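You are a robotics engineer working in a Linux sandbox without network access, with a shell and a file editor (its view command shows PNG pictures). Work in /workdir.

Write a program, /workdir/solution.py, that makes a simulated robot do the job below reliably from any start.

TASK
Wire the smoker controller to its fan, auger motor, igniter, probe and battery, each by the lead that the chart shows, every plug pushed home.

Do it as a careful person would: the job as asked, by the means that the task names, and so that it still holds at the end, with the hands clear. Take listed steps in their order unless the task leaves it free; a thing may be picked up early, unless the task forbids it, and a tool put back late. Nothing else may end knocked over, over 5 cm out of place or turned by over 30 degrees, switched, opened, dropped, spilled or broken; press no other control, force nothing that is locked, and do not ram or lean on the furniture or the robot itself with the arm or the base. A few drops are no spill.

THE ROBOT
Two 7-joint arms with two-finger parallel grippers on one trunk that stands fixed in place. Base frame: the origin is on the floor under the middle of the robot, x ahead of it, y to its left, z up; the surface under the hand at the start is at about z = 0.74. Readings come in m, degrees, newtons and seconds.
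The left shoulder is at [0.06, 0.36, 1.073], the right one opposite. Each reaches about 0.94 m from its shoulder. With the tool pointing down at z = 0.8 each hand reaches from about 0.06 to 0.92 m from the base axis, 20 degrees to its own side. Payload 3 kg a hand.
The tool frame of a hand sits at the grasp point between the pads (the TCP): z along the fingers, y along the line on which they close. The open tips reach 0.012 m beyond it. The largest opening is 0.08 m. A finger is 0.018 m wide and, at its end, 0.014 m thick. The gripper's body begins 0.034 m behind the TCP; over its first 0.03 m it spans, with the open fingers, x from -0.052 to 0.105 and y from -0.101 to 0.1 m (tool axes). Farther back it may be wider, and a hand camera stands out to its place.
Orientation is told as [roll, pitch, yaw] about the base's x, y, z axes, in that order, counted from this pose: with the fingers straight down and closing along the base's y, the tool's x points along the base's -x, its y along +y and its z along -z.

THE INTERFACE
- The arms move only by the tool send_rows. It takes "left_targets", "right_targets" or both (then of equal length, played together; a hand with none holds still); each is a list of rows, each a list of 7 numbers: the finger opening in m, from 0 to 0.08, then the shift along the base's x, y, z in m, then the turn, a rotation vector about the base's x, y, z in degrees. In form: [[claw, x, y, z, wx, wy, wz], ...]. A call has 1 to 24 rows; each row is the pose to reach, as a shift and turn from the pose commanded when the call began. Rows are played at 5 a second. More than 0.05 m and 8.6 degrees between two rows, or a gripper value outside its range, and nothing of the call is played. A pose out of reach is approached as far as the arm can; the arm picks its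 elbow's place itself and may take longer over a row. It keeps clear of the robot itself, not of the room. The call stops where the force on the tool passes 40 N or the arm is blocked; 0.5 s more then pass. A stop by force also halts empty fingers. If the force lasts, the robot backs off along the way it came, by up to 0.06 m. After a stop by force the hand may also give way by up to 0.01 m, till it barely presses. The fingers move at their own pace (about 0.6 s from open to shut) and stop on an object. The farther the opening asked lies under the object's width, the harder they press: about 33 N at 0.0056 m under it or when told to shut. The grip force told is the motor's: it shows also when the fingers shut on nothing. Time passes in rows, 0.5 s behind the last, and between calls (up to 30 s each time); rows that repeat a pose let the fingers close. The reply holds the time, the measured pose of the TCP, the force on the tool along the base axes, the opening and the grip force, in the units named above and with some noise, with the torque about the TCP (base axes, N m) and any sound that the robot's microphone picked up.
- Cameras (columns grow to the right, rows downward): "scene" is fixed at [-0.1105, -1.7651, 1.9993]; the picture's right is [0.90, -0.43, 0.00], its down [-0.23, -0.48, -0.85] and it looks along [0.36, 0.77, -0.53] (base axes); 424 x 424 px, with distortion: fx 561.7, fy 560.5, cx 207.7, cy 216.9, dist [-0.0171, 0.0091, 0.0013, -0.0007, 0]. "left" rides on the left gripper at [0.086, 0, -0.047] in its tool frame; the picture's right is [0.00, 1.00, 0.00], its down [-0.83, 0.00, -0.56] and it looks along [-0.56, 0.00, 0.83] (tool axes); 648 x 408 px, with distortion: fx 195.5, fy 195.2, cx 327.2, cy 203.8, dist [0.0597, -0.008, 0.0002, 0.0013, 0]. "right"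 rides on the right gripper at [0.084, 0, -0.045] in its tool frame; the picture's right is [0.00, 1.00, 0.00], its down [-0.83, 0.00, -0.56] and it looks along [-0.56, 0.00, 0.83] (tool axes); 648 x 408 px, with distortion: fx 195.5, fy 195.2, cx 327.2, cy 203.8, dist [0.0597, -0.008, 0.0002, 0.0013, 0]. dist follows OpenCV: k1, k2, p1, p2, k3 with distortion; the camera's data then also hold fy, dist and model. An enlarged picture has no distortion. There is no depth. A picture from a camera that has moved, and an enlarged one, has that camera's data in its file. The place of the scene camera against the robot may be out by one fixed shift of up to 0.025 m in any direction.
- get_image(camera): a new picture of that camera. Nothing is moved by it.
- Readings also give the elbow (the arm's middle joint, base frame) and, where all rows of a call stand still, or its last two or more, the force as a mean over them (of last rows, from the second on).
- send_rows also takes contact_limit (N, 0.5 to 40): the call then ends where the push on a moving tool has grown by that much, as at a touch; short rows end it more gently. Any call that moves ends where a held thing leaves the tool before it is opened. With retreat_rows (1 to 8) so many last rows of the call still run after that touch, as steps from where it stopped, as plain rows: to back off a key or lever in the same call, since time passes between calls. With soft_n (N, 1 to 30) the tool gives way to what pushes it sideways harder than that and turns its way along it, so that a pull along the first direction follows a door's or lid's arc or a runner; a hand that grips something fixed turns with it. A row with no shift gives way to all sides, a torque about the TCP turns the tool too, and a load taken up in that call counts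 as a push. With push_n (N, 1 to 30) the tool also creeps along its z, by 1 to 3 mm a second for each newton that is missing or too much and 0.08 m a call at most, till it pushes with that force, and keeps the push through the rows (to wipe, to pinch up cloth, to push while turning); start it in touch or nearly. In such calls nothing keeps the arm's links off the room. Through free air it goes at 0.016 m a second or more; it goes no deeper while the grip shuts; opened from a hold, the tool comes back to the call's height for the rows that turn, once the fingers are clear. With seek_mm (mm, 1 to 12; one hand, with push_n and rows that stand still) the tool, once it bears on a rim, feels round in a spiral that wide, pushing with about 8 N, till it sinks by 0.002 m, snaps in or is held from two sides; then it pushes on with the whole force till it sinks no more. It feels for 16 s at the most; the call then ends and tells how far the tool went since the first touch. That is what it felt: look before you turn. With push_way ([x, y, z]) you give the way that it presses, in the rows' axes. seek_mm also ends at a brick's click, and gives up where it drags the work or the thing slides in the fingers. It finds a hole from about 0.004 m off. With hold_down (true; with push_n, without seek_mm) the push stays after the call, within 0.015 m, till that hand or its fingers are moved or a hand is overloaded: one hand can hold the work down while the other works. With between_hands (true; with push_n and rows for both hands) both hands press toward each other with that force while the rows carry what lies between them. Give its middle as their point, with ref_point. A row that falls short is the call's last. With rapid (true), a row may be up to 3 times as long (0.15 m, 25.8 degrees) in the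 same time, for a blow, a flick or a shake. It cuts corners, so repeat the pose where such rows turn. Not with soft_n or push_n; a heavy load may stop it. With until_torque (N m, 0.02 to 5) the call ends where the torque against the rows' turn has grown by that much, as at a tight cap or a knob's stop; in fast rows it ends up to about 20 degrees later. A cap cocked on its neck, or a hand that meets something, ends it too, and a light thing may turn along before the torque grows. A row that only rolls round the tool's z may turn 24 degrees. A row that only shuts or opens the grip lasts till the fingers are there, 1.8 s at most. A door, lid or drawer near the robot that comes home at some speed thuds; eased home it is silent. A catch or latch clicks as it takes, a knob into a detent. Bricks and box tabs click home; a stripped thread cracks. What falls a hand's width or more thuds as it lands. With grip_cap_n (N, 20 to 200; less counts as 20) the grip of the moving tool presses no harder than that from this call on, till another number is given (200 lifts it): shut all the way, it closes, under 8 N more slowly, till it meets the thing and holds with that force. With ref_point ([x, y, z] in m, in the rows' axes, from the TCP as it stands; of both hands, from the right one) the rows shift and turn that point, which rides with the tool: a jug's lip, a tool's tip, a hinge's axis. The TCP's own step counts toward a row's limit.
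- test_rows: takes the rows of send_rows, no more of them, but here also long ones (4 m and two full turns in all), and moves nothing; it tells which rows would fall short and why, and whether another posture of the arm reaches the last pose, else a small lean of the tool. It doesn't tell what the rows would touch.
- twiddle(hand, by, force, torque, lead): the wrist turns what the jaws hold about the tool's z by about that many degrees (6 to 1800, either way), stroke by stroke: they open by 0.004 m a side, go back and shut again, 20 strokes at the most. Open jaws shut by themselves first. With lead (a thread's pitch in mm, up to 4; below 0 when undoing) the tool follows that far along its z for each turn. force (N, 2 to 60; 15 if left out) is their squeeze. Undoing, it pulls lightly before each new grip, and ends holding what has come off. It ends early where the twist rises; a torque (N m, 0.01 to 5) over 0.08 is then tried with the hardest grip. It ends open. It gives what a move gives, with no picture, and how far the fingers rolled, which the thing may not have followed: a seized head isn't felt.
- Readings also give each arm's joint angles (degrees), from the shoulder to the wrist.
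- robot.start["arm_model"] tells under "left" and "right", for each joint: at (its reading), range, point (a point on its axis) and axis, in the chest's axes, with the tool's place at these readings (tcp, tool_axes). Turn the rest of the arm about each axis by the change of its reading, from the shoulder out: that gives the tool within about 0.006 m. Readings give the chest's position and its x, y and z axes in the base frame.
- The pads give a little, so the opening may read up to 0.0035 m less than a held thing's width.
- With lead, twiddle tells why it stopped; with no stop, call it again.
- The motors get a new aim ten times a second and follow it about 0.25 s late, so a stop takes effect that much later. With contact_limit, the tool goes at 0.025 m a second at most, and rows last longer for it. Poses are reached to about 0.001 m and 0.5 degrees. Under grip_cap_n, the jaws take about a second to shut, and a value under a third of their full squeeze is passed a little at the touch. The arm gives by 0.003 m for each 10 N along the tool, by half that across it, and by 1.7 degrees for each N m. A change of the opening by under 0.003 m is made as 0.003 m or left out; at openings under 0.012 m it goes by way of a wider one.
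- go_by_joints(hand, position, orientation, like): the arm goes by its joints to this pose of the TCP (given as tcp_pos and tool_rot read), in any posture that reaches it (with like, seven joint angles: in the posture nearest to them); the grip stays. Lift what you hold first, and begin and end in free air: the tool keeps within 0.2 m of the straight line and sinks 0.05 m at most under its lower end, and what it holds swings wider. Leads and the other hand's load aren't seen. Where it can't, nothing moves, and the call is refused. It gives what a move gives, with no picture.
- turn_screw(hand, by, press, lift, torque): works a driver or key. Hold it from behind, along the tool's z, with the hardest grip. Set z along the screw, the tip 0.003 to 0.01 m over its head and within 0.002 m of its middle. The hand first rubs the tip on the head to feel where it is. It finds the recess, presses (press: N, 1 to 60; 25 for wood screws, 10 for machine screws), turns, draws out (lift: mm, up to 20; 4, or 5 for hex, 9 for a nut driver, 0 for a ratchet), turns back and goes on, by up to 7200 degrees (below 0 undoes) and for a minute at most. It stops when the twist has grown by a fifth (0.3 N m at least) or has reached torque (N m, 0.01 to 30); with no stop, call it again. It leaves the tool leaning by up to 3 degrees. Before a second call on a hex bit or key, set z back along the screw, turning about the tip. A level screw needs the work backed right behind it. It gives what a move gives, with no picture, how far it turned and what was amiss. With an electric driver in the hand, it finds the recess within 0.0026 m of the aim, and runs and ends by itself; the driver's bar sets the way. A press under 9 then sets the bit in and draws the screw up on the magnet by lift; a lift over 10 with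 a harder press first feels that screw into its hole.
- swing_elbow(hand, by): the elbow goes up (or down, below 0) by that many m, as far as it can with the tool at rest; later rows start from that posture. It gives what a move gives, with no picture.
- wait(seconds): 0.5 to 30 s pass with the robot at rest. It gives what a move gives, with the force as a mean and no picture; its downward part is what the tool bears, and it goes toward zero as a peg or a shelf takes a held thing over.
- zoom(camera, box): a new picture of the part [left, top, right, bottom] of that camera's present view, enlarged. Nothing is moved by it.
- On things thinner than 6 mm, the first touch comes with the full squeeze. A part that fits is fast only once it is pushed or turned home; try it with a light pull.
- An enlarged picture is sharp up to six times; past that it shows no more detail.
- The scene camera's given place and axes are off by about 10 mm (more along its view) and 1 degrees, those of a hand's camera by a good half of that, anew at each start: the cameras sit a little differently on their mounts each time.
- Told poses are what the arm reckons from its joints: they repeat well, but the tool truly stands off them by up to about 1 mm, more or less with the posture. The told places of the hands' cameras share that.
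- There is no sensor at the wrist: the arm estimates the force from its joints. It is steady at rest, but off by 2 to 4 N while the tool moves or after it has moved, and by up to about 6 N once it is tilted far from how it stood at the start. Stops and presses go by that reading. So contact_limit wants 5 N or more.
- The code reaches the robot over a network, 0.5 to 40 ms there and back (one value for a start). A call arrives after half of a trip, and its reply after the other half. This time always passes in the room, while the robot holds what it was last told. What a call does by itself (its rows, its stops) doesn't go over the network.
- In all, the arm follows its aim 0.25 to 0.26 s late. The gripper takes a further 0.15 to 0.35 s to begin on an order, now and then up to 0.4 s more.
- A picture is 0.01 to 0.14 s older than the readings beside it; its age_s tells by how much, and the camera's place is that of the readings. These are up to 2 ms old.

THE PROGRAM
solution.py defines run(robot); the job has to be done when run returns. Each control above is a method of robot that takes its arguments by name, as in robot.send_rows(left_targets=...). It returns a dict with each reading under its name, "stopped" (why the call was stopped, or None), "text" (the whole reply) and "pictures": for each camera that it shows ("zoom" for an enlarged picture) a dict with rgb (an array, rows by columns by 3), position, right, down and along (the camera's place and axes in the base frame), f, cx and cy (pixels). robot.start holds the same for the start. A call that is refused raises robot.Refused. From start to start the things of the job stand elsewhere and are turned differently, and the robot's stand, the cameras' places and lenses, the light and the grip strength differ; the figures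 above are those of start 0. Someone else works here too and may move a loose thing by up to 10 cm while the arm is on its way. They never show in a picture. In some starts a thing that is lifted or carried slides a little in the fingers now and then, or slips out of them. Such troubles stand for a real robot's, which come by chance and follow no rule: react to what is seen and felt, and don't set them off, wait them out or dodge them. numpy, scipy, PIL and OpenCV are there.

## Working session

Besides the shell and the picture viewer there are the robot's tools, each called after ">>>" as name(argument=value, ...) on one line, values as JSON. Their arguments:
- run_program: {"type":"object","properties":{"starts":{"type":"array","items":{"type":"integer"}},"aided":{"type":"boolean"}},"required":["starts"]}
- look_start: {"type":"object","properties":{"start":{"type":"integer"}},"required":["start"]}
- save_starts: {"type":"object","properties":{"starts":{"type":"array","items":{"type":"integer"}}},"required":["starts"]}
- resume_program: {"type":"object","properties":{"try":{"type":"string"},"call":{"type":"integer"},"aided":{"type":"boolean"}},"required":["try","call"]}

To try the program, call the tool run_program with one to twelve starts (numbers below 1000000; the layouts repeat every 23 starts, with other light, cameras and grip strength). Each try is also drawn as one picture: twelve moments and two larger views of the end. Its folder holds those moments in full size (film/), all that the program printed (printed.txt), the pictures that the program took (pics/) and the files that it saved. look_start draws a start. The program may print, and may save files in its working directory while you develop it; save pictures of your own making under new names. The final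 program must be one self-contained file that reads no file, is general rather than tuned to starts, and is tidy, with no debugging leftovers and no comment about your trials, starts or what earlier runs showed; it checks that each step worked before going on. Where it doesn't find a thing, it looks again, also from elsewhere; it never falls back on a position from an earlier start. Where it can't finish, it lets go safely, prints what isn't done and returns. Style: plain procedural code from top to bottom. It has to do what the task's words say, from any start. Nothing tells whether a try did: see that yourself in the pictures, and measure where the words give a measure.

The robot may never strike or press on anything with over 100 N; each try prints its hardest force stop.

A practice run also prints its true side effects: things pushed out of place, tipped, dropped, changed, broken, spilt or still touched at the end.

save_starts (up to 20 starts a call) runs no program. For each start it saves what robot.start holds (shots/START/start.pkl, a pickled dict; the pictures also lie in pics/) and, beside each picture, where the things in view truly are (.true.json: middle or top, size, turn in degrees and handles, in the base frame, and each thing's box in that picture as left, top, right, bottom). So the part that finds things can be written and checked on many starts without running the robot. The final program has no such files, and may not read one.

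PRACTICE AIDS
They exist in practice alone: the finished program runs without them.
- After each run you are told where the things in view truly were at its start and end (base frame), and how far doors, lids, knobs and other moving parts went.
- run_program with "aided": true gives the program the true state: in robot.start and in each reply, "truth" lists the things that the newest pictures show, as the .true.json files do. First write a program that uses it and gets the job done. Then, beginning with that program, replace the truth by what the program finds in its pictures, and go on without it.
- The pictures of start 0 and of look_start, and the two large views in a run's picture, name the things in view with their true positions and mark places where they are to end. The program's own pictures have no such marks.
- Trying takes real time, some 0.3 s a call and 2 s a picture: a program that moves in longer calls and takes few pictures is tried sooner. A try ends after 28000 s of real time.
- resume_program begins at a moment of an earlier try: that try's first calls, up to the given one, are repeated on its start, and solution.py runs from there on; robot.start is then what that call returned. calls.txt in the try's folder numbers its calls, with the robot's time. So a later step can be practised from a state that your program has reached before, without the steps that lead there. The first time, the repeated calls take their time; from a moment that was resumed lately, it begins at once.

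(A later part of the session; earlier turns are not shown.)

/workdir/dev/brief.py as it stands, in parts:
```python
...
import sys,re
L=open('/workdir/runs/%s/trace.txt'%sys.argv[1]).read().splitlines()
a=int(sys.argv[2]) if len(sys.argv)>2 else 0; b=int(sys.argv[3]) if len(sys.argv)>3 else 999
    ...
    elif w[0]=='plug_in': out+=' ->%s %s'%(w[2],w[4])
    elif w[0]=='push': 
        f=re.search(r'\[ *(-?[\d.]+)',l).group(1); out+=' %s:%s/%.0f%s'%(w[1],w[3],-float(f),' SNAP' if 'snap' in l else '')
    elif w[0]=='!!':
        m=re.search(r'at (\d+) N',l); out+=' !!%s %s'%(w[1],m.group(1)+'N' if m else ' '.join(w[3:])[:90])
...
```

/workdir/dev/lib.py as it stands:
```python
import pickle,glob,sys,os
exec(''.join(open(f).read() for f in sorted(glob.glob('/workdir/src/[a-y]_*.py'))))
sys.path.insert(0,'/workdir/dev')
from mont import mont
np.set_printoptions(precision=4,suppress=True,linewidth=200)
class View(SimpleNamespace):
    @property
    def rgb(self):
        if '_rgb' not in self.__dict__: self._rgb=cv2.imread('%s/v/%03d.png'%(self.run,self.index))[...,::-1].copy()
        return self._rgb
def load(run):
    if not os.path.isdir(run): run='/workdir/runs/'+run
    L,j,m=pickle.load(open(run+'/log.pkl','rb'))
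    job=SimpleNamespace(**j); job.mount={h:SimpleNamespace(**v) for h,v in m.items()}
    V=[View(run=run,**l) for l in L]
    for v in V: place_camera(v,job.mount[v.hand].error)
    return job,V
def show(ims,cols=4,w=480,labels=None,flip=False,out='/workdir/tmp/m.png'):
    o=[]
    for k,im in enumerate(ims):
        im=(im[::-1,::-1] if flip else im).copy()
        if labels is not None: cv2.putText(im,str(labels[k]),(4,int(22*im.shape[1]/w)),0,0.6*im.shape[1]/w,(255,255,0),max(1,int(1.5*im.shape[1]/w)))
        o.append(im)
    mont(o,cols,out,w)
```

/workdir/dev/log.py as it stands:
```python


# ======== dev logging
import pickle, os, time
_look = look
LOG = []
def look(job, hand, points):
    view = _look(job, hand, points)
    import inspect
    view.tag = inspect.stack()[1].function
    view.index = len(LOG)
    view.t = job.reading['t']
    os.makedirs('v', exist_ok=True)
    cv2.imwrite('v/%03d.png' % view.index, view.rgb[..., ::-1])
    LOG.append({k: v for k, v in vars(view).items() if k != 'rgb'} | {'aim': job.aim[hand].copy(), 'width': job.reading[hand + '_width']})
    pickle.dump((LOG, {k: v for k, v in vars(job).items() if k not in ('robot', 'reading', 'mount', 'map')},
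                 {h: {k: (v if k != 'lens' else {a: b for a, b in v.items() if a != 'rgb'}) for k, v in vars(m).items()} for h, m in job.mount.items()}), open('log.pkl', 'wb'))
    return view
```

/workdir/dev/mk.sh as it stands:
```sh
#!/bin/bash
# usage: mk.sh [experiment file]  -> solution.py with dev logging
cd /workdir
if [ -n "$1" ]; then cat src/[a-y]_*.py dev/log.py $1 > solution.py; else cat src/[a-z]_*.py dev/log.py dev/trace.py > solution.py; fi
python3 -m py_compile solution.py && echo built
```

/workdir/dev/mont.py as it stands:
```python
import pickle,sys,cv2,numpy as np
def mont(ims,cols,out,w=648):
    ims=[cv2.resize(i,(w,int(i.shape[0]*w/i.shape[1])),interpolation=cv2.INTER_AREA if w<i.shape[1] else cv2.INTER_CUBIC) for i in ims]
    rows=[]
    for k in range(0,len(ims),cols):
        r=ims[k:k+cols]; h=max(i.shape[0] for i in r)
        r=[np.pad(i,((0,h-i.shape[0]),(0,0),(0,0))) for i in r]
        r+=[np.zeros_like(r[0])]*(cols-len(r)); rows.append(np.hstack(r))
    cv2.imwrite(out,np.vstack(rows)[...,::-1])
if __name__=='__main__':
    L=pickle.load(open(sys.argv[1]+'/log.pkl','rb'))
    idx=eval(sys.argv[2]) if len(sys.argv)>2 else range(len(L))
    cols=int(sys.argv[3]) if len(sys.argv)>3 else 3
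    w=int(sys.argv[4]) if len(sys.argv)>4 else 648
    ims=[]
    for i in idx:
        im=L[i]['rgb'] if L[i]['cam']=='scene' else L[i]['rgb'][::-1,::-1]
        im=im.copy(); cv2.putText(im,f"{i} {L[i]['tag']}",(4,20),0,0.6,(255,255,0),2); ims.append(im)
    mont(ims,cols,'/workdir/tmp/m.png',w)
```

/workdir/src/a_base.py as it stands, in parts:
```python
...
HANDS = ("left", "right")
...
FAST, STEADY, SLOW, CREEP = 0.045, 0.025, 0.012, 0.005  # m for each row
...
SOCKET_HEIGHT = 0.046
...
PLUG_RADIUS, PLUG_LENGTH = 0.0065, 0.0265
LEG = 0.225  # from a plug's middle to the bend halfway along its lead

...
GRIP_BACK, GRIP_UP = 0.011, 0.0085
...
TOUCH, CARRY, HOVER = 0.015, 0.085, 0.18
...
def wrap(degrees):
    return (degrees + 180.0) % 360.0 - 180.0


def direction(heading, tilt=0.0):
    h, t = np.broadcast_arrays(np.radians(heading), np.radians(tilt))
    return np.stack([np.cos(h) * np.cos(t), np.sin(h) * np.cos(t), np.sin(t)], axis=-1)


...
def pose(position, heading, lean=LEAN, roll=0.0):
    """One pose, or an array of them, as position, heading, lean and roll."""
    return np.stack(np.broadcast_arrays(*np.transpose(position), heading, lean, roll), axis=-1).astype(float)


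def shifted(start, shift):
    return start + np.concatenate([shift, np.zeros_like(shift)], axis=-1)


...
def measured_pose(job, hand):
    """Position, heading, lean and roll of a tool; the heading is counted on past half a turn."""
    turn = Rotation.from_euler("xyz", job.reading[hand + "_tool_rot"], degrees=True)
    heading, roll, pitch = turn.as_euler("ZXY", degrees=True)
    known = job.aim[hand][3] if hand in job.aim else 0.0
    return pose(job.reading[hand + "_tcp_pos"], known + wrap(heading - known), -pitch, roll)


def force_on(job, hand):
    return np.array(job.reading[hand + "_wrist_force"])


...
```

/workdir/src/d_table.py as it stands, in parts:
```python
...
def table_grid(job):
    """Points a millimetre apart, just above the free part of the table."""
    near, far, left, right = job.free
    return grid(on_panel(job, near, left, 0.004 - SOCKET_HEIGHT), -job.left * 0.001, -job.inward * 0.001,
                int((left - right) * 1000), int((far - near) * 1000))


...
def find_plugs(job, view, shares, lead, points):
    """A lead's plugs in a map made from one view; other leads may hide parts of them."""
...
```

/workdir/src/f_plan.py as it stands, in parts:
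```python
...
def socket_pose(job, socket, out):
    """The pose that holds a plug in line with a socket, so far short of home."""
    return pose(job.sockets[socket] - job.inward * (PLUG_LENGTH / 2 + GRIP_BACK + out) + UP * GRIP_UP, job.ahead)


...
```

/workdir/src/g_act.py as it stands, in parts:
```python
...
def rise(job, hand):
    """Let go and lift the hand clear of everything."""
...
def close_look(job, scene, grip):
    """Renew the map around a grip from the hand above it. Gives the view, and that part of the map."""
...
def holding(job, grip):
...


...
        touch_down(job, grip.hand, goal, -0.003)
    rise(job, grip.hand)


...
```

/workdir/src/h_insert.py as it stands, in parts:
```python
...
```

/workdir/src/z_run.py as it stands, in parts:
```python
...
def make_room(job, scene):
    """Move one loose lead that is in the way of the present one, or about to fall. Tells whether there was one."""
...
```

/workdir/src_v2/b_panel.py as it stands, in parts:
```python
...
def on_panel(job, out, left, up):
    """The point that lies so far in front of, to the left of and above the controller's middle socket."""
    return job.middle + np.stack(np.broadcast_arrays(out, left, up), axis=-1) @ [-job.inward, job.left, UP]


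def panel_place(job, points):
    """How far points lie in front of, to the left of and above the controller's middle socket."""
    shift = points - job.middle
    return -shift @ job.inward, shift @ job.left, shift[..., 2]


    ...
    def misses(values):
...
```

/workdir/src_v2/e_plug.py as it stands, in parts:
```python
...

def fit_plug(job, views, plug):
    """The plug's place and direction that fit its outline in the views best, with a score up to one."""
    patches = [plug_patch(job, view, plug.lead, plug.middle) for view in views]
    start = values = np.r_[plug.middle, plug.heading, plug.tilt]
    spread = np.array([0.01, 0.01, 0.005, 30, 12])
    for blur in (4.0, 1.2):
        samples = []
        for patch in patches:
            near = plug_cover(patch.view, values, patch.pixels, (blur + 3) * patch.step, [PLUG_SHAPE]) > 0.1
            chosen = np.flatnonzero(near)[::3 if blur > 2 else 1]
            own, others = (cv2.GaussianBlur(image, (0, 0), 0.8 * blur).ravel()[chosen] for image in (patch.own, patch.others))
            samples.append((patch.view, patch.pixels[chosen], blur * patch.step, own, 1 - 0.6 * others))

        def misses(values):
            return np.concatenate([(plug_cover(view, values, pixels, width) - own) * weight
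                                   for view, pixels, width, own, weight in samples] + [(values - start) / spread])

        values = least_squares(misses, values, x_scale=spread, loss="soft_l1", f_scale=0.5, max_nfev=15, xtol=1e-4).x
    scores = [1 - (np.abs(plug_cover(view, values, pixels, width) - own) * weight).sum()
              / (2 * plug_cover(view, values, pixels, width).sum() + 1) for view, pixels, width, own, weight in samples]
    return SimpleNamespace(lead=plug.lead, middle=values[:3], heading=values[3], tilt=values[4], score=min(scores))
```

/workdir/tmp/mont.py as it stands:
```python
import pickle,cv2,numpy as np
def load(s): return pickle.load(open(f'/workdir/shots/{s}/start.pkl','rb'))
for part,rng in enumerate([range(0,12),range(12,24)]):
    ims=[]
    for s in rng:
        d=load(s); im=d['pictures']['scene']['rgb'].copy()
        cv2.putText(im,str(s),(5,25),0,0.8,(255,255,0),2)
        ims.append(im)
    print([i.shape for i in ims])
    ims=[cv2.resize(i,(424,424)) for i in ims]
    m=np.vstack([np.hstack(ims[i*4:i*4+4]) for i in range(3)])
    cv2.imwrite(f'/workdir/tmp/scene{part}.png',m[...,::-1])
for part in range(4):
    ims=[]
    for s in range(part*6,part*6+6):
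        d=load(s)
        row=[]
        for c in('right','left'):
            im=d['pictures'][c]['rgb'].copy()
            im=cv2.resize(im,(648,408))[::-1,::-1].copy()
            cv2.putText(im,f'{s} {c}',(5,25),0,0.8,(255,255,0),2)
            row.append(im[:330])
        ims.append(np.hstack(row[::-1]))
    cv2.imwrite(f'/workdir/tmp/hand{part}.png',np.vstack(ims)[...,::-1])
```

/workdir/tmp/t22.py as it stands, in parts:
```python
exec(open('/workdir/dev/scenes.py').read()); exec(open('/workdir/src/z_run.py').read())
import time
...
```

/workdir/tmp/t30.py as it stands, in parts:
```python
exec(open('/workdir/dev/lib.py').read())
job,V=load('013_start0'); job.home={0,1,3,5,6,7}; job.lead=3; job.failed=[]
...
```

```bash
    return np.isfinite(costs[best])


def holding(job, grip):
    return grip.widths[0] < job.reading[grip.hand + "_width"] < grip.widths[1]


def take(job, scene, grip, aim):
    """Carry out a grip and lift it a little. Tells whether the hand holds; if not, it is clear again."""
    hand, planned = grip.hand, grip.pose.copy()
    job.opening[hand] = grip.opening
    if hover_over(job, hand, grip.pose) and aim(job, scene, grip) and touch_down(job, hand, grip.pose, 0.0012):
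        set_fingers(job, hand, 0.0)
        if holding(job, grip) and move(job, {hand: [at_height(job, grip.pose, 0.05)]}, STEADY) and holding(job, grip):
            return True
    job.tried.append(planned)
    rise(job, hand)
    return False


def carry(job, grip, waypoints, speed=STEADY, **options):
    """Take what is held through the waypoints, bent off the panel where the hand needs it. Tells whether it still holds."""
    steps = np.array(steps_through(job.aim[grip.hand], waypoints, speed))
    short = np.maximum(0.02 - clearance(job, steps, job.home), 0) * (steps[:, 2] < job.table + HOVER)
    return move(job, {grip.hand: list(shifted(steps, -np.outer(short, job.inward)))}, **options) and holding(job, grip)


def put_down(job, grip, goal):
    """Lay what is still held at a pose on the table, let go and rise."""
    height = max(job.aim[grip.hand][2] - job.table, CARRY)
    if holding(job, grip) and carry(job, grip, [at_height(job, job.aim[grip.hand], height), at_height(job, goal, height)]):
        touch_down(job, grip.hand, goal, -0.003)
    rise(job, grip.hand)


def move_lead(job, scene, grip):
    """Lift a loose lead until it hangs free, and lay it down with its legs trailing."""
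    job.moves[grip.lead] += 1
    if not take(job, scene, grip, aim_at_cable):
        return
    legs, top = grip.hang * direction(grip.pointing), grip.hang + 0.045
    descent = [at_height(job, shifted(grip.goal, legs * along), TOUCH + grip.hang * up)
               for along, up in ((0.92, 0.95), (0.55, 0.68), (0.2, 0.32), (0.0, 0.1))]
    if not carry(job, grip, [at_height(job, grip.pose, top)], contact_limit=12):
        job.tried.append(grip.pose)
        put_down(job, grip, grip.pose)
        return
    if carry(job, grip, [at_height(job, shifted(grip.goal, legs), top)], 0.035) and carry(job, grip, descent):
        touch_down(job, grip.hand, grip.goal, -0.004)
        job.tried.append(pose(grip.goal[:3], grip.pointing))
        rise(job, grip.hand)
    else:
        put_down(job, grip, grip.goal)


EOF
cat > src/h_insert.py <<'EOF'
# ---------------------------------------------------------------- plugging in

def sight_socket(job, grip):
    """With the held plug just under its socket, see the ring. Gives the pose that brings the plug home, or None."""
    hand, socket = grip.hand, job.sockets[grip.socket]
    if not move(job, {hand: [shifted(socket_pose(job, grip.socket, 0.026), -UP * 0.02)]}, STEADY, settle=2):
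        return None
    job.aim[hand] = measured_pose(job, hand)
    view = look(job, hand, corners(job.aim[hand][:3], job.left * 0.025, UP * 0.026))
    rings = on_plane(view, find_rings(view, socket, job.left, 0.016, 0.016, 0.00025), socket, job.inward)
    return shifted(socket_pose(job, grip.socket, 0.0), rings[0] - socket if len(rings) == 1 else 0 * socket)


def press(job, hand, steps, **options):
    """Push the held plug at the panel while the hand goes through the poses. Tells whether it snapped home."""
    before = len(job.heard)
    play(job, {hand: steps}, push_n=PUSH, push_way=job.inward.tolist(), **options)
    job.aim[hand] = measured_pose(job, hand)
    return "snap" in job.heard[before:]


def rocked(job, start, pivot, by):
    """A pose that leans more by so many degrees, turned about the pivot."""
    arm = Rotation.from_rotvec(-by * job.left, degrees=True).apply(start[:3] - pivot)
    return pose(pivot + arm, start[3], start[4] + by, start[5])


def push_in(job, grip, home):
    """Feel for the hole and push; rock a plug that sticks in it. Tells whether it snapped home."""
    hand = grip.hand
    if not move(job, {hand: [shifted(home, -job.inward * 0.024), shifted(home, -job.inward * 0.012)]}, SLOW, settle=1):
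        return False
    if press(job, hand, [job.aim[hand]] * 2, seek_mm=4):
        return True
    start = job.aim[hand]
    if (start - home)[:3] @ job.inward < -0.0065 or not holding(job, grip):
        return False
    return any(press(job, hand, [rocked(job, job.aim[hand], job.sockets[grip.socket], by * part)
                                 for part in (0.0, 0.0, 0.25, 0.5, 0.75, 1.0, 1.0, 1.0)], soft_n=6)
               for by in (10, -16))


def plug_in(job, scene, grip):
    """Bring the held plug to its socket and push it home; if that fails, lay it down again."""
    hand = grip.hand
    start, goal = at_height(job, job.aim[hand], CARRY), at_height(job, socket_pose(job, grip.socket, 0.045), CARRY)
    turned = start + (goal - start) * min(0.12 / np.linalg.norm((goal - start)[:3]), 1.0)
    turned[3] = goal[3]
    sighted = sight_socket(job, grip) if carry(job, grip, [start, turned, goal]) else None
    if sighted is not None:
        home = shifted(sighted, job.bias[hand])
        for _ in range(2):
            snapped = holding(job, grip) and push_in(job, grip, home)
            found = (job.aim[hand] - home)[:3]
            aside = np.clip(found - job.inward * (found @ job.inward), -0.003, 0.003)
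            if snapped:
                job.bias[hand] = job.bias[hand] + 0.5 * aside
                job.home[grip.socket], grip.home = grip, pose(job.aim[hand][:3], job.ahead)
                rise(job, hand)
                return
            move(job, {hand: [shifted(job.aim[hand], -job.inward * (0.024 + found @ job.inward))]}, CREEP)
            home = shifted(home, aside * (found @ job.inward > -0.0065))
        job.misses[hand] += 1
    job.tried.append(grip.pose)
    put_down(job, grip, resting_pose(job, scene, grip))


def unplug(job, socket):
    """Pull a plug out again and lay it where it was taken, so that its lead can be laid out anew."""
    grip = job.home[socket]
    hand, above = grip.hand, shifted(grip.home, UP * 0.025 - job.inward * 0.003)
    job.opening[hand] = PLUG_OPENING
    if (hover_over(job, hand, shifted(grip.home, -job.inward * 0.04)) and move(job, {hand: [above]}, STEADY)
            and move(job, {hand: [grip.home]}, CREEP, settle=1)):
        set_fingers(job, hand, 0.0)
        if holding(job, grip) and move(job, {hand: [shifted(grip.home, -job.inward * 0.026)]}, CREEP) and holding(job, grip):
            del job.home[socket]
            put_down(job, grip, grip.pose)
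            return
    rise(job, hand)


def check_sockets(job):
    """Look at the panel, and count every socket whose hole can be seen as open again."""
    job.heard = ""
    move(job, {hand: [pose(on_panel(job, 0.12, 0.22 * side, 0.13), job.ahead, 25)] for hand, side in SIDE.items()}, settle=1)
    for hand, side in SIDE.items():
        for aside, reach in ((0.0, 0.12), (0.3 * side, 0.18)):
            middle = on_panel(job, 0, aside, 0)
            view = look(job, hand, corners(middle, job.left * reach, UP * 0.045))
            for ring in on_plane(view, find_rings(view, middle, job.left, reach + 0.04, 0.04), job.middle, job.inward):
                gaps = np.linalg.norm(job.sockets - ring, axis=1)
                if gaps.min() < 0.006:
                    job.home.pop(np.argmin(gaps), None)


EOF
cat > src/z_run.py <<'EOF'
# ---------------------------------------------------------------- the job

def make_room(job, scene):
    """Move one loose lead that is in the way of the present one, or about to fall. Tells whether there was one."""
    present, loose = scene.lies[job.lead], [lie for lie in scene.lies if lie]
    above = {lie.lead: [other.lead for other in loose if other is not lie and lies_on(job, scene, other, lie)] for lie in loose}
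    wanted = {lie.lead for lie in loose if lie is not present and edge_margin(job, lie.points) < 0.005}
    if present:
        wanted |= set(above[job.lead]) | {
            lie.lead for lie in loose if lie is not present
            and in_front_of(job, job.lead, lie.points).mean() + in_front_of(job, job.lead, lie.bend) > 0.2}
    wanted = {lead for lead in wanted if job.moves[lead] < 4}
    wanted |= {upper for lead in wanted for upper in above[lead] if job.moves[upper] < 2}
    grips = [grip for grip in (lifting_grip(job, scene, scene.lies[lead]) for lead in wanted) if grip]
    if grips:
        move_lead(job, scene, min(grips, key=lambda grip: grip.cost + 2.5 * len(above[grip.lead]) + job.moves[grip.lead]))
    return bool(grips)


def advance(job, scene, idle):
    """Plug in one end of the present lead, or else work towards that. Tells whether there was anything to do."""
    grip, lie = plugging_grip(job, scene), scene.lies[job.lead]
    plugged = [socket for socket in job.ports[job.lead] if socket in job.home]
    if grip and grip.cost < (3.5 if plugged else 1.0 + 0.5 * job.moves[job.lead]) + idle:
        if take(job, scene, grip, aim_at_plug):
            plug_in(job, scene, grip)
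    elif plugged and idle:
        unplug(job, plugged[0])
    else:
        grip = lie and lifting_grip(job, scene, lie)
        if not grip:
            return False
        move_lead(job, scene, grip)
    return True


def wire(job, lead):
    """Connect one port of the controller to its device."""
    job.lead, job.tried, job.moves, job.misses = lead, [], [0] * len(PORTS), dict.fromkeys(HANDS, 0)
    idle = 0
    for _ in range(40):
        scene = map_table(job, look_at_table(job, idle))
        idle = 0 if make_room(job, scene) or advance(job, scene, idle) else idle + 1
        if "pop" in job.heard:
            check_sockets(job)
        if not open_sockets(job, lead):
            return
        if idle > 5:
            break
    raise CannotFinish(f"the {PORTS[lead]} lead could not be plugged in")


def wire_all(job):
    """Find the sockets, read labels and chart, and wire the ports in their order until no socket is open."""
    find_controller(job)
    job.ports = read_labels(job, calibrate(job))
    job.colours = read_chart(job)
    measure_table(job, look_at_table(job))
    for _ in range(3 * len(PORTS)):
        wire(job, next(lead for lead in range(len(PORTS)) if open_sockets(job, lead)))
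        if len(job.home) == len(job.sockets):
            check_sockets(job)
        if len(job.home) == len(job.sockets):
            return
    raise CannotFinish("plugs keep coming out")


def run(robot):
    chest = np.array(robot.start["chest position"])
    job = SimpleNamespace(robot=robot, reading=robot.start, heard="", aim={}, opening=dict.fromkeys(HANDS, 0.08),
                          mount={hand: read_mount(robot.start, hand) for hand in HANDS},
                          shoulder={hand: chest + robot.start["arm_model"][hand]["point"][0] for hand in HANDS},
                          bias=dict.fromkeys(HANDS, np.zeros(3)), free=(BOARD_EDGE, 0.34, 0.7, -0.7), ports=None, home={})
    job.aim = {hand: measured_pose(job, hand) for hand in HANDS}
    try:
        wire_all(job)
        print("All five leads are plugged in at both ends.")
    except (CannotFinish, robot.Refused) as trouble:
        for hand in HANDS:
            if job.opening[hand] == 0.0:
                rise(job, hand)
        missing = [name for lead, name in enumerate(PORTS) if job.ports is None or open_sockets(job, lead)]
        print(f"Not done: {', '.join(missing)} ({trouble}).")
EOF
cat src/c_chart.py; grep -n "call(" src/*.py
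```

```text
# ---------------------------------------------------------------- labels and chart

def word_scores(image, heights):
    """How well each port's name, light on dark or dark on light, fits somewhere in a picture."""
    grey = cv2.GaussianBlur(image.astype(np.float32).mean(axis=2), (0, 0), 1.2)
    scores = np.zeros(len(PORTS))
    for number, word in enumerate(PORTS):
        canvas = cv2.putText(np.zeros((80, 400), np.uint8), word, (10, 62), cv2.FONT_HERSHEY_SIMPLEX, 2, 255, 7)
        x, y, width, height = cv2.boundingRect(canvas)
        for size, stretch in product(heights, np.arange(0.9, 1.32, 0.04)):
            shape = cv2.resize(canvas[y:y + height, x:x + width].astype(np.float32),
                               (int(size * stretch * width / height), size), interpolation=cv2.INTER_AREA)
            shape = cv2.GaussianBlur(np.pad(shape, ((2, 2), (4, 4))), (0, 0), 1.2)
            if shape.shape[1] < grey.shape[1]:
                fit = np.abs(cv2.matchTemplate(grey, shape, cv2.TM_CCOEFF_NORMED)).max()
                scores[number] = max(scores[number], fit)
    return scores


def match_words(scores):
    """For each port, the picture that shows its name; None if a name is not clearly there."""
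    ports, pictures = linear_sum_assignment(-np.transpose(scores))
    return pictures if np.asarray(scores)[pictures, ports].min() > 0.7 else None


def read_labels(job, views):
    """For each port, the numbers of the controller's socket and of the device's socket with its name."""
    scores = []
    for socket in job.sockets:
        plane = grid(socket + job.left * 0.032 + UP * 0.025, -job.left * 0.0005, -UP * 0.0005, 128, 34)
        showing = sorted((view for view in views if resample(view, plane)[1].all()),
                         key=lambda view: np.linalg.norm(socket - view.origin) / view.focal
                         / (unit(socket - view.origin) @ job.inward) ** 2)
        scores.append(np.max([word_scores(resample(view, plane)[0], range(13, 24, 2)) for view in showing[:3]], axis=0))
    controller, devices = match_words(scores[:5]), match_words(scores[5:])
    if controller is None or devices is None:
        raise CannotFinish("the labels of the sockets could not be read")
    return [[int(a), int(b) + 5] for a, b in zip(controller, devices)]


def chroma(ratio):
    """The tint of a colour that is given as a ratio to its ground, as a complex number."""
    return ratio @ np.exp(2j * np.pi / 3 * np.arange(3)) / np.maximum(ratio.sum(axis=-1), 0.3)


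def find_bars(image):
    """The left and right ends of the chart's coloured bars in an upright picture, from top to bottom."""
    smooth = cv2.GaussianBlur(image, (0, 0), 1.0)
    tint = np.abs(chroma((smooth + 6.0) / (cv2.medianBlur(smooth, 41) + 6.0)))
    labels, _ = ndimage.label(cv2.morphologyEx(np.uint8(tint > 0.13), cv2.MORPH_OPEN, np.ones((2, 7), np.uint8)))
    bars = []
    for number, (rows, columns) in enumerate(ndimage.find_objects(labels), 1):
        y, x = np.nonzero(labels[rows, columns] == number)
        if 60 < x.max() < 300 and 0.015 < len(x) / x.max() ** 2 < 0.12:
            ends = np.array([0, x.max()])
            bars.append(np.c_[ends + columns.start, np.polyval(np.polyfit(x, y, 1), ends) + rows.start])
    stacks = [[bar for bar in bars if (np.abs(bar - other) < (other[1, 0] - other[0, 0]) * np.array([0.35, 0.9])).all()]
              for other in bars]
    return np.array(sorted(max(stacks, key=len, default=[]), key=lambda bar: bar[0, 1]))


def chart_colours(image):
    """For each port, the colour of the bar beside its name, as a ratio to the paper; or None."""
    bars = find_bars(image)
    if len(bars) < 3:
        return None
    gaps = np.diff(bars[:, :, 1].mean(axis=1))
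    rows = np.r_[0, np.cumsum(np.round(gaps / max(gaps.min(), 5)))]
    flat = np.array([[(120 + 160 * end, 34 * (row + 2.5)) for end in (0, 1)] for row in rows])
    mapping = cv2.findHomography(bars.reshape(-1, 2), flat.reshape(-1, 2))[0]
    if mapping is None:
        return None
    strips = cv2.warpPerspective(image, mapping, (280, 34 * 9), borderMode=cv2.BORDER_REPLICATE).reshape(9, 34, 280, 3)
    found = match_words([word_scores(strip[:, :124], range(13, 20, 2)) for strip in strips])
    if found is None or np.ptp(found) != len(PORTS) - 1:
        return None
    paper = np.median(strips[found, :8, 124:136], axis=(0, 1, 2))
    return [(np.median(strips[row, 16:19, 130:270], axis=(0, 1)) + 1) / (paper + 1) for row in found]


def read_chart(job):
    """Look behind the panel, from several places if need be, and read the colour of each port's lead."""
    for out, aside, up in ((0.17, 0.2, 0.28), (0.12, 0.16, 0.33), (0.2, 0.3, 0.25)):
        move(job, {hand: [pose(on_panel(job, out, aside * side, up), job.ahead, 35)] for hand, side in SIDE.items()},
             settle=1)
        for offset, hand in product((0.06, 0.26, -0.14, 0.46, -0.34), HANDS):
            middle = on_panel(job, -0.28, offset, 0.1)
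            view = look(job, hand, corners(middle, job.left * 0.3, UP * 0.17))
            plane = grid(middle + job.left * 0.3 + UP * 0.17, -job.left * 0.001, -UP * 0.001, 600, 340)
            colours = chart_colours(resample(view, plane)[0])
            if colours is not None:
                return colours
    raise CannotFinish("the chart could not be read")
```

```bash
cd /workdir; python3 - <<'EOF'
p='/workdir/src/h_insert.py'; s=open(p).read()
a=s.index('    if sighted is not None:'); b=s.index('    job.tried.append(grip.pose)\n    put_down(job, grip, resting')
s=s[:a]+'''    if sighted is not None:
        aside = job.bias[hand]
        for _ in range(2):
            snapped = holding(job, grip) and push_in(job, grip, shifted(sighted, aside))
            depth = (job.aim[hand] - sighted)[:3] @ job.inward
            if depth > PIN_IN:
                aside = np.clip((job.aim[hand] - sighted)[:3] - depth * job.inward, -0.004, 0.004)
            if snapped:
                job.bias[hand], job.misses = (job.bias[hand] + aside) / 2, dict.fromkeys(HANDS, 0)
                job.home[grip.socket], grip.home = grip, pose(job.aim[hand][:3], job.ahead)
                rise(job, hand)
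                return
            move(job, {hand: [shifted(job.aim[hand], -job.inward * (0.024 + depth))]}, CREEP)
        job.misses[hand] += 1
'''+s[b:]
s=s.replace('''    start = job.aim[hand]
    if (start - home)[:3] @ job.inward < -0.0065 or not holding(job, grip):''','''    if (job.aim[hand] - home)[:3] @ job.inward < PIN_IN or not holding(job, grip):''')
s=s.replace('''            del job.home[socket]
''','''            del job.home[socket]
            job.tried, job.moves[grip.lead], job.misses = [grip.pose] * 2, 0, dict.fromkeys(HANDS, 0)
''')
open(p,'w').write(s)
p='/workdir/src/a_base.py'; s=open(p).read()
s=s.replace('''LEG = 0.225''','''PIN_IN = -0.0065  # this close to home, a plug's pin is past the rim of the hole
LEG = 0.225''')
open(p,'w').write(s)
p='/workdir/src/z_run.py'; s=open(p).read()
s=s.replace('''    if grip and grip.cost < (3.5 if plugged else 1.0 + 0.5 * job.moves[job.lead]) + idle:
''','''    limit = 3.5 - 0.7 * sum(job.misses.values()) if plugged else 1.0 + 0.5 * job.moves[job.lead] + idle
    if grip and grip.cost < limit:
''')
open(p,'w').write(s)
EOF
cat > dev/trace.py <<'EOF'
# ======== dev tracing
import io, builtins, inspect
np.set_printoptions(precision=3, suppress=True, linewidth=200)
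NAMES = ['orange', 'red', 'purple', 'green', 'white']
_out = open('trace.txt', 'w', buffering=1)
_print = builtins.print
def print(*a):
    _print(*a, file=_out)
    if a and str(a[0]).startswith(('All', 'Not')): _print(*a)
def _pp(job, p):
    o, l, u = panel_place(job, p[:3]); return '(%.3f %+.3f h%.0f)' % (o, l, p[3])
NCALL = [0]
class _R:
    def __init__(s, r): s._r = r; s.start = r.start; s.Refused = r.Refused
    def __getattr__(s, n):
        f = getattr(s._r, n)
        def g(**k):
            NCALL[0] += 1
            r = f(**k)
            h = [l for l in r['text'].splitlines() if l.startswith('heard') and 'snap' not in l or 'short' in l]
            st = r.get('stopped') or ''
            if (st and 'it sank and bears' not in st) or h: print('   !! #%d t%.0f' % (NCALL[0], r.get('t', 0)), st[:160], [x[:170] for x in h])
            return r
        return g
_run = run
def run(robot):
    return _run(_R(robot))
_move = move
def move(job, paths, *a, **k):
    ok = _move(job, paths, *a, **k)
    if not ok: print('   move failed', inspect.stack()[1].function, {h: np.round((job.aim[h] - p[-1]) * [1000, 1000, 1000, 1, 1, 1]) for h, p in paths.items()})
    return ok
_map = map_table
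def map_table(job, views):
    scene = _map(job, views)
    print('SURVEY #%d v%d t%.0f lead %s home %s' % (NCALL[0], views[0].index, job.reading['t'], NAMES[job.lead], sorted(job.home)),
          ' '.join(NAMES[p.lead][0] + _pp(job, np.r_[p.middle, p.heading]) for ps in scene.plugs for p in ps))
    return scene
_take = take
def take(job, scene, g, aim):
    print(' take', inspect.stack()[2].function, NAMES[g.lead], g.hand, 'body' if hasattr(g, 'socket') else 'cable s=%.2f o=%.3f' % (2 * LEG - g.hang, g.opening), _pp(job, g.pose), 'cost %.2f' % g.cost, '#%d v%d' % (NCALL[0], len(LOG)))
    if hasattr(g, 'goal'): print('   place', _pp(job, np.r_[g.goal[:3], g.pointing]), 'hand %.0f' % g.goal[3])
    m = _take(job, scene, g, aim)
    if not m: print('   -> None')
    return m
_sf = set_fingers
def set_fingers(job, hand, o):
    w = _sf(job, hand, o)
    if o == 0: print('   shut w=%.4f z=%.1f F' % (w, (measured_pose(job, hand)[2] - job.table - TOUCH) * 1000), force_on(job, hand))
    return w
_pg = plugging_grip
def plugging_grip(job, scene):
    g = _pg(job, scene); print('   direct %.2f' % (g.cost if g else np.inf)); return g
_pi = plug_in
def plug_in(job, scene, g):
    print('   plug_in socket', g.socket, '#%d v%d' % (NCALL[0], len(LOG))); return _pi(job, scene, g)
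_ss = sight_socket
_S = [None]
def sight_socket(job, g):
    h = _S[0] = _ss(job, g)
    if h is not None: print('   ring', np.round((h - socket_pose(job, g.socket, 0))[:3] * 1000, 1), 'bias', np.round(job.bias[g.hand] * 1000, 1))
    return h
_press = press
def press(job, hand, steps, **k):
    t = job.reading['t']; s = _press(job, hand, steps, **k)
    print('   push %s %.1f %.1f %.1f lean %.0f dt %.0f' % ('seek' if 'seek_mm' in k else 'rock', *((job.aim[hand] - _S[0])[:3] * 1000), job.aim[hand][4], job.reading['t'] - t), 'snap' if s else '')
    return s
_un = unplug
def unplug(job, s):
    print('   UNPLUG', s, '#%d' % NCALL[0]); return _un(job, s)
_cs = check_sockets
def check_sockets(job):
    _cs(job); print('   CHECK', sorted(job.home), 't%.0f' % job.reading['t'])
EOF
python3 - <<'EOF'
p='/workdir/dev/brief.py'; s=open(p).read()
a=s.index("    elif w[0]=='push'"); b=s.index("    elif w[0]=='!!'")
s=s[:a]+'''    elif w[0]=='push': out+=' %s(%s %s %s)%s%s'%(w[1][0],w[2],w[3],w[4],' %ss'%w[8] if int(w[8])>6 else '',' SNAP' if 'snap' in l else '')
'''+s[b:]
open(p,'w').write(s)
EOF
cat > tmp/t31.py <<'EOF'
# single-view plug location (v3) against the two-view outline fit (v2)
exec(open('/workdir/dev/lib.py').read())
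import re,time
old={}; exec(''.join(open(f).read() for f in sorted(glob.glob('/workdir/src_v2/[a-e]_*.py'))),old)
for run in ['013_start%d'%k for k in (0,2,4,13,16,17)]:
    job,V=load(run); job.home=set()
    sc=SimpleNamespace(shares=np.zeros((5,*table_grid(job).shape[:2]),np.float32))
    res=[]
    for l in open('/workdir/runs/%s/trace.txt'%run):
        m=re.match(r' take advance (\w+) (\w+) body \(([\d.]+) ([+-][\d.]+) h(-?\d+)\).* v(\d+)',l)
        if not m: continue
        i=int(m.group(6)); lead=['orange','red','purple','green','white'].index(m.group(1))
        if V[i+1].tag!='aim_at_plug': continue
        place=on_panel(job,float(m.group(3)),float(m.group(4)),-SOCKET_HEIGHT)+GRIP_BACK*direction(float(m.group(5)))
        look=lambda *a: V[i]
        view,shares,points=close_look(job,sc,SimpleNamespace(hand=0,place=place))
        ps=[p for p in find_plugs(job,view,shares,lead,points) if np.linalg.norm(p.middle-place)<0.014]
        if not ps: res.append('%d:none'%i); continue
        p=max(ps,key=lambda p:p.score); p.tilt=0
        q=old['fit_plug'](job,[V[i],V[i+1]],p)
        d=(p.middle-q.middle)*1000
        res.append('%d:%.2f[%.1f %.1f %.0f]'%(i,p.score,d@direction(q.heading),d@direction(q.heading+90),wrap(p.heading-q.heading)))
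        if len(res)>=11 and run[-1]!='4' and run[-2:]!='13': break
    print(run,' '.join(res))
EOF
time python3 tmp/t31.py
```

```text
013_start0 40:1.00[1.4 -0.1 -0] 52:1.00[2.6 0.1 -0] 65:1.00[0.7 -0.2 0] 73:1.00[0.7 -0.1 0] 80:1.00[2.8 0.2 0] 98:0.94[-0.5 0.0 0] 105:none 127:0.97[0.6 -0.1 -0] 148:1.00[0.6 -0.0 -1] 156:1.00[1.1 0.1 -0] 169:1.00[1.3 -0.1 -1]
013_start2 65:1.00[2.6 -0.0 -0] 72:1.00[3.1 0.1 -0] 84:1.00[2.6 0.1 -0]
013_start4 40:1.00[2.6 0.2 -0] 47:1.00[1.9 0.1 0] 58:1.00[1.1 0.1 -0] 75:0.90[2.6 0.1 4] 93:0.99[0.2 0.1 0] 101:1.00[0.2 0.1 -0] 108:1.00[2.0 0.1 -0] 115:0.99[0.1 0.4 -1] 122:1.00[0.2 0.2 1] 140:0.99[0.4 0.2 -0] 147:1.00[1.2 0.1 -0] 155:0.99[0.7 0.2 -0] 167:0.96[-37.8 6.1 -5] 183:0.96[-20.5 0.6 1] 191:0.97[-48.7 6.6 -4] 197:0.98[-24.3 1.0 1] 205:0.96[-27.9 3.2 -2] 211:0.97[-39.9 5.8 -5] 217:0.97[-18.3 2.1 -2] 225:0.97[-37.7 5.9 -5] 231:0.97[-20.5 2.0 -1] 239:0.95[-23.1 3.5 -3] 247:0.89[-13.6 1.3 -2]
013_start13 55:1.00[3.1 0.2 -1] 72:1.00[3.4 0.2 -0] 78:0.99[3.6 0.1 -0] 84:0.98[3.4 0.1 -0] 95:1.00[2.9 0.1 1] 107:0.72[1.9 1.6 7] 115:0.93[0.1 -0.6 -1] 126:1.00[1.3 0.3 -0] 133:1.00[0.6 0.1 -0] 139:1.00[2.0 0.1 -0] 171:0.69[-23.0 0.9 4] 177:0.69[-19.0 0.5 -7] 183:0.69[-18.7 0.3 5] 204:0.99[0.6 0.1 -0] 210:0.99[0.3 0.3 -0] 216:0.97[-0.1 0.0 -0]
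013_start16 70:0.97[2.2 0.1 -0] 77:0.98[2.6 0.2 1] 89:1.00[1.7 0.1 -0] 96:1.00[2.3 0.1 0] 108:1.00[0.5 -0.2 -0] 116:1.00[0.5 0.0 -0] 124:1.00[1.2 0.2 -0] 132:1.00[0.9 0.1 -0] 140:1.00[0.7 0.0 0] 148:1.00[0.6 -0.0 -0] 156:1.00[1.1 0.1 -0]
013_start17 55:1.00[3.5 0.0 0] 62:1.00[3.1 -0.0 -0] 74:1.00[3.5 -0.0 1] 82:1.00[3.3 -0.0 0] 90:1.00[3.2 -0.1 0] 97:1.00[3.6 0.0 -0] 105:1.00[3.0 -0.1 0] 117:0.98[1.7 -0.2 -0] 124:0.99[2.2 -0.1 -1] 136:1.00[2.4 0.0 -0] 144:1.00[1.8 0.1 -0]
real	0m15.835s
user	0m25.843s
sys	0m0.595s
```

```bash
cd /workdir; cat > dev/dry.py <<'EOF'
# dry.py RUN a b : what the present planner would do on the logged surveys of a run
exec(open('/workdir/dev/lib.py').read())
exec(open('/workdir/src/z_run.py').read())
import re,time
N=['orange','red','purple','green','white']
def pp(p): o,l,u=panel_place(job,p[:3]); return '(%.3f %+.3f h%.0f)'%(o,l,p[3])
def move_lead(job,scene,g): print('  lift',N[g.lead][0],g.hand[0],pp(g.pose),'->',pp(np.r_[g.goal[:3],g.pointing]),'hand %.0f c%.2f'%(g.goal[3],g.cost),end='')
def take(job,scene,g,aim): print('  plug',g.hand[0],pp(g.pose),'->',g.socket,'c%.2f'%g.cost,end='')
def unplug(job,s): print('  unplug',end='')
run=sys.argv[1]; job,V=load(run)
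S=[l for l in open('/workdir/runs/%s/trace.txt'%run) if l.startswith('SURVEY')]
for n in eval(sys.argv[2]):
    l=S[n]; v=int(re.search(r' v(\d+)',l).group(1)); job.lead=N.index(l.split()[5]); job.home=dict.fromkeys(eval(re.search(r'home (\[.*?\])',l).group(1)))
    job.tried,job.moves,job.misses=[],[0]*5,dict.fromkeys(HANDS,0)
    t=time.time(); scene=map_table(job,V[v:v+4]); print(n,N[job.lead][0],[len(p) for p in scene.plugs],end='')
    g=plugging_grip(job,scene); print(' d%.2f'%(g.cost if g else np.inf),end='')
    make_room(job,scene) or advance(job,scene,0); print('  %.1fs'%(time.time()-t))
EOF
python3 dev/dry.py 013_start17 "[0,1,2,3,4,5,6,7,8,11,13,14,15,16,17,19]"; python3 dev/dry.py 013_start16 "[0,3,4,5,7,8,10,11,13,14]";  python3 dev/dry.py 013_start0 "[2,12,13,14,15]"; python3 dev/dry.py 013_start4 "[8,11,14,21,22]"; python3 dev/dry.py 013_start13 "[2,22,25,31]"
```

```text
0 o [2, 2, 2, 2, 2] dinf  lift p r (0.080 -0.152 h-8) -> (0.151 -0.284 h-90) hand -8 c0.57  2.7s
1 o [2, 2, 2, 2, 2] dinf  lift p r (0.082 -0.152 h-3) -> (0.076 -0.324 h-90) hand -4 c0.54  2.3s
2 o [2, 2, 2, 2, 2] dinf  lift p r (0.082 -0.152 h-3) -> (0.061 -0.304 h-90) hand -4 c0.74  2.7s
3 o [2, 2, 2, 2, 2] dinf  lift p l (0.082 -0.152 h1) -> (0.196 +0.577 h-60) hand 29 c1.35  2.3s
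4 o [2, 2, 2, 2, 2] dinf  lift o l (0.108 -0.090 h8) -> (0.196 +0.476 h-90) hand 6 c0.48  2.0s
5 o [2, 2, 2, 2, 2] d0.00  plug l (0.126 +0.288 h-89) -> 5 c0.00  1.6s
6 o [1, 2, 2, 2, 2] d0.00  plug l (0.198 +0.283 h-84) -> 0 c0.00  1.4s
7 r [0, 2, 2, 2, 2] dinf  lift r r (0.176 -0.522 h-1) -> (0.196 -0.104 h90) hand 3 c0.45  1.8s
8 r [0, 2, 2, 2, 2] d0.36  plug l (0.134 +0.045 h85) -> 1 c0.36  1.2s
11 r [0, 1, 2, 2, 2] d0.00  plug l (0.199 +0.087 h81) -> 6 c0.00  1.1s
13 p [0, 0, 2, 2, 2] dinf  lift p r (0.072 -0.150 h13) -> (0.196 +0.056 h-90) hand 14 c0.42  1.2s
14 p [0, 0, 2, 2, 2] d0.39  plug l (0.179 -0.126 h-81) -> 3 c0.39  1.0s
15 p [0, 0, 1, 2, 2] d0.00  plug l (0.223 -0.130 h-78) -> 7 c0.00  0.9s
16 g [0, 0, 0, 2, 2] dinf  lift g r (0.088 -0.571 h-19) -> (0.196 -0.405 h75) hand -31 c1.42  0.9s
17 g [0, 0, 0, 2, 2] dinf  lift g r (0.198 -0.407 h-24) -> (0.196 -0.385 h75) hand -28 c1.31  1.0s
19 g [0, 0, 0, 1, 2] dinf  0.6s
0 o [2, 2, 2, 2, 2] d16.58  lift r r (0.106 +0.076 h5) -> (0.177 -0.524 h90) hand -5 c0.69  1.9s
3 o [0, 2, 2, 2, 2] dinf  lift o l (0.052 -0.097 h-18) -> (0.196 -0.065 h90) hand -159 c1.16  1.6s
4 o [2, 2, 2, 2, 2] d19.00  lift p r (0.136 -0.250 h-89) -> (0.192 -0.203 h60) hand 37 c3.02  1.7s
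5 o [2, 2, 2, 2, 2] d16.87  lift p l (0.187 -0.010 h53) -> (0.072 -0.004 h-120) hand -10 c0.57  2.1s
7 o [2, 2, 2, 2, 2] d13.24  lift o r (0.142 -0.056 h176) -> (0.192 -0.044 h90) hand 3 c0.95  2.3s
8 o [2, 2, 2, 2, 2] d1.94  lift o l (0.078 +0.433 h-40) -> (0.192 +0.476 h-90) hand -10 c0.84  1.9s
10 r [0, 2, 2, 2, 2] d8.61  lift r r (0.146 -0.522 h2) -> (0.192 -0.084 h90) hand -8 c0.47  2.0s
11 r [0, 2, 2, 2, 2] d0.40  plug l (0.130 +0.049 h87) -> 1 c0.40  1.8s
13 p [0, 0, 2, 2, 2] dinf  lift p r (0.066 -0.064 h-1) -> (0.192 +0.056 h-90) hand 7 c0.36  2.1s
14 p [0, 0, 2, 2, 2] d0.00  plug r (0.138 -0.126 h-89) -> 3 c0.00  1.2s
2 o [2, 2, 2, 2, 2] dinf  lift o r (0.128 -0.147 h156) -> (0.196 -0.028 h90) hand -5 c0.93  2.5s
12 p [0, 0, 1, 2, 2] d0.00  plug r (0.174 -0.131 h-73) -> 7 c0.00  0.8s
13 g [0, 0, 0, 2, 2] dinf  lift g l (0.215 +0.404 h114) -> (0.196 +0.171 h-90) hand -29 c1.52  1.0s
14 g [0, 0, 0, 2, 2] d4.94  lift g r (0.200 -0.251 h-17) -> (0.196 -0.408 h90) hand -2 c0.41  1.4s
15 g [0, 0, 0, 2, 2] d0.00  plug r (0.151 -0.219 h88) -> 8 c0.00  0.8s
8 r [0, 2, 2, 2, 2] dinf  lift r l (0.102 -0.037 h36) -> (0.192 -0.064 h90) hand 11 c0.51  1.7s
11 r [0, 2, 2, 2, 2] d1.68  lift r l (0.112 -0.041 h24) -> (0.192 -0.084 h90) hand 5 c0.38  2.0s
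14 p [0, 0, 2, 2, 2] d7.26  lift p r (0.118 -0.200 h5) -> (0.192 +0.057 h-90) hand 15 c0.41  1.7s
21 w [0, 0, 0, 0, 2] dinf  lift w r (0.126 -0.541 h25) -> (0.192 -0.483 h90) hand 16 c0.38  0.8s
22 w [0, 0, 0, 0, 2] dinf  lift w r (0.172 -0.500 h9) -> (0.192 -0.504 h90) hand 12 c0.38  0.9s
2 o [2, 2, 2, 2, 2] d16.72  lift p r (0.174 -0.216 h-81) -> (0.149 -0.226 h-75) hand -100 c1.55  2.4s
22 p [0, 0, 2, 2, 2] dinf  lift p r (0.158 -0.138 h77) -> (0.193 +0.058 h-90) hand 71 c0.43  2.1s
25 p [0, 0, 2, 2, 2] d7.68  lift p r (0.133 -0.144 h51) -> (0.193 +0.058 h-90) hand 55 c2.44  2.1s
31 p [0, 0, 2, 2, 2] d4.70  lift p l (0.167 +0.072 h50) -> (0.193 +0.058 h-90) hand 55 c0.99  2.2s
```

```bash
cd /workdir; dev/mk.sh; python3 -m pyflakes solution.py 2>/dev/null | head
```

```text
built
```

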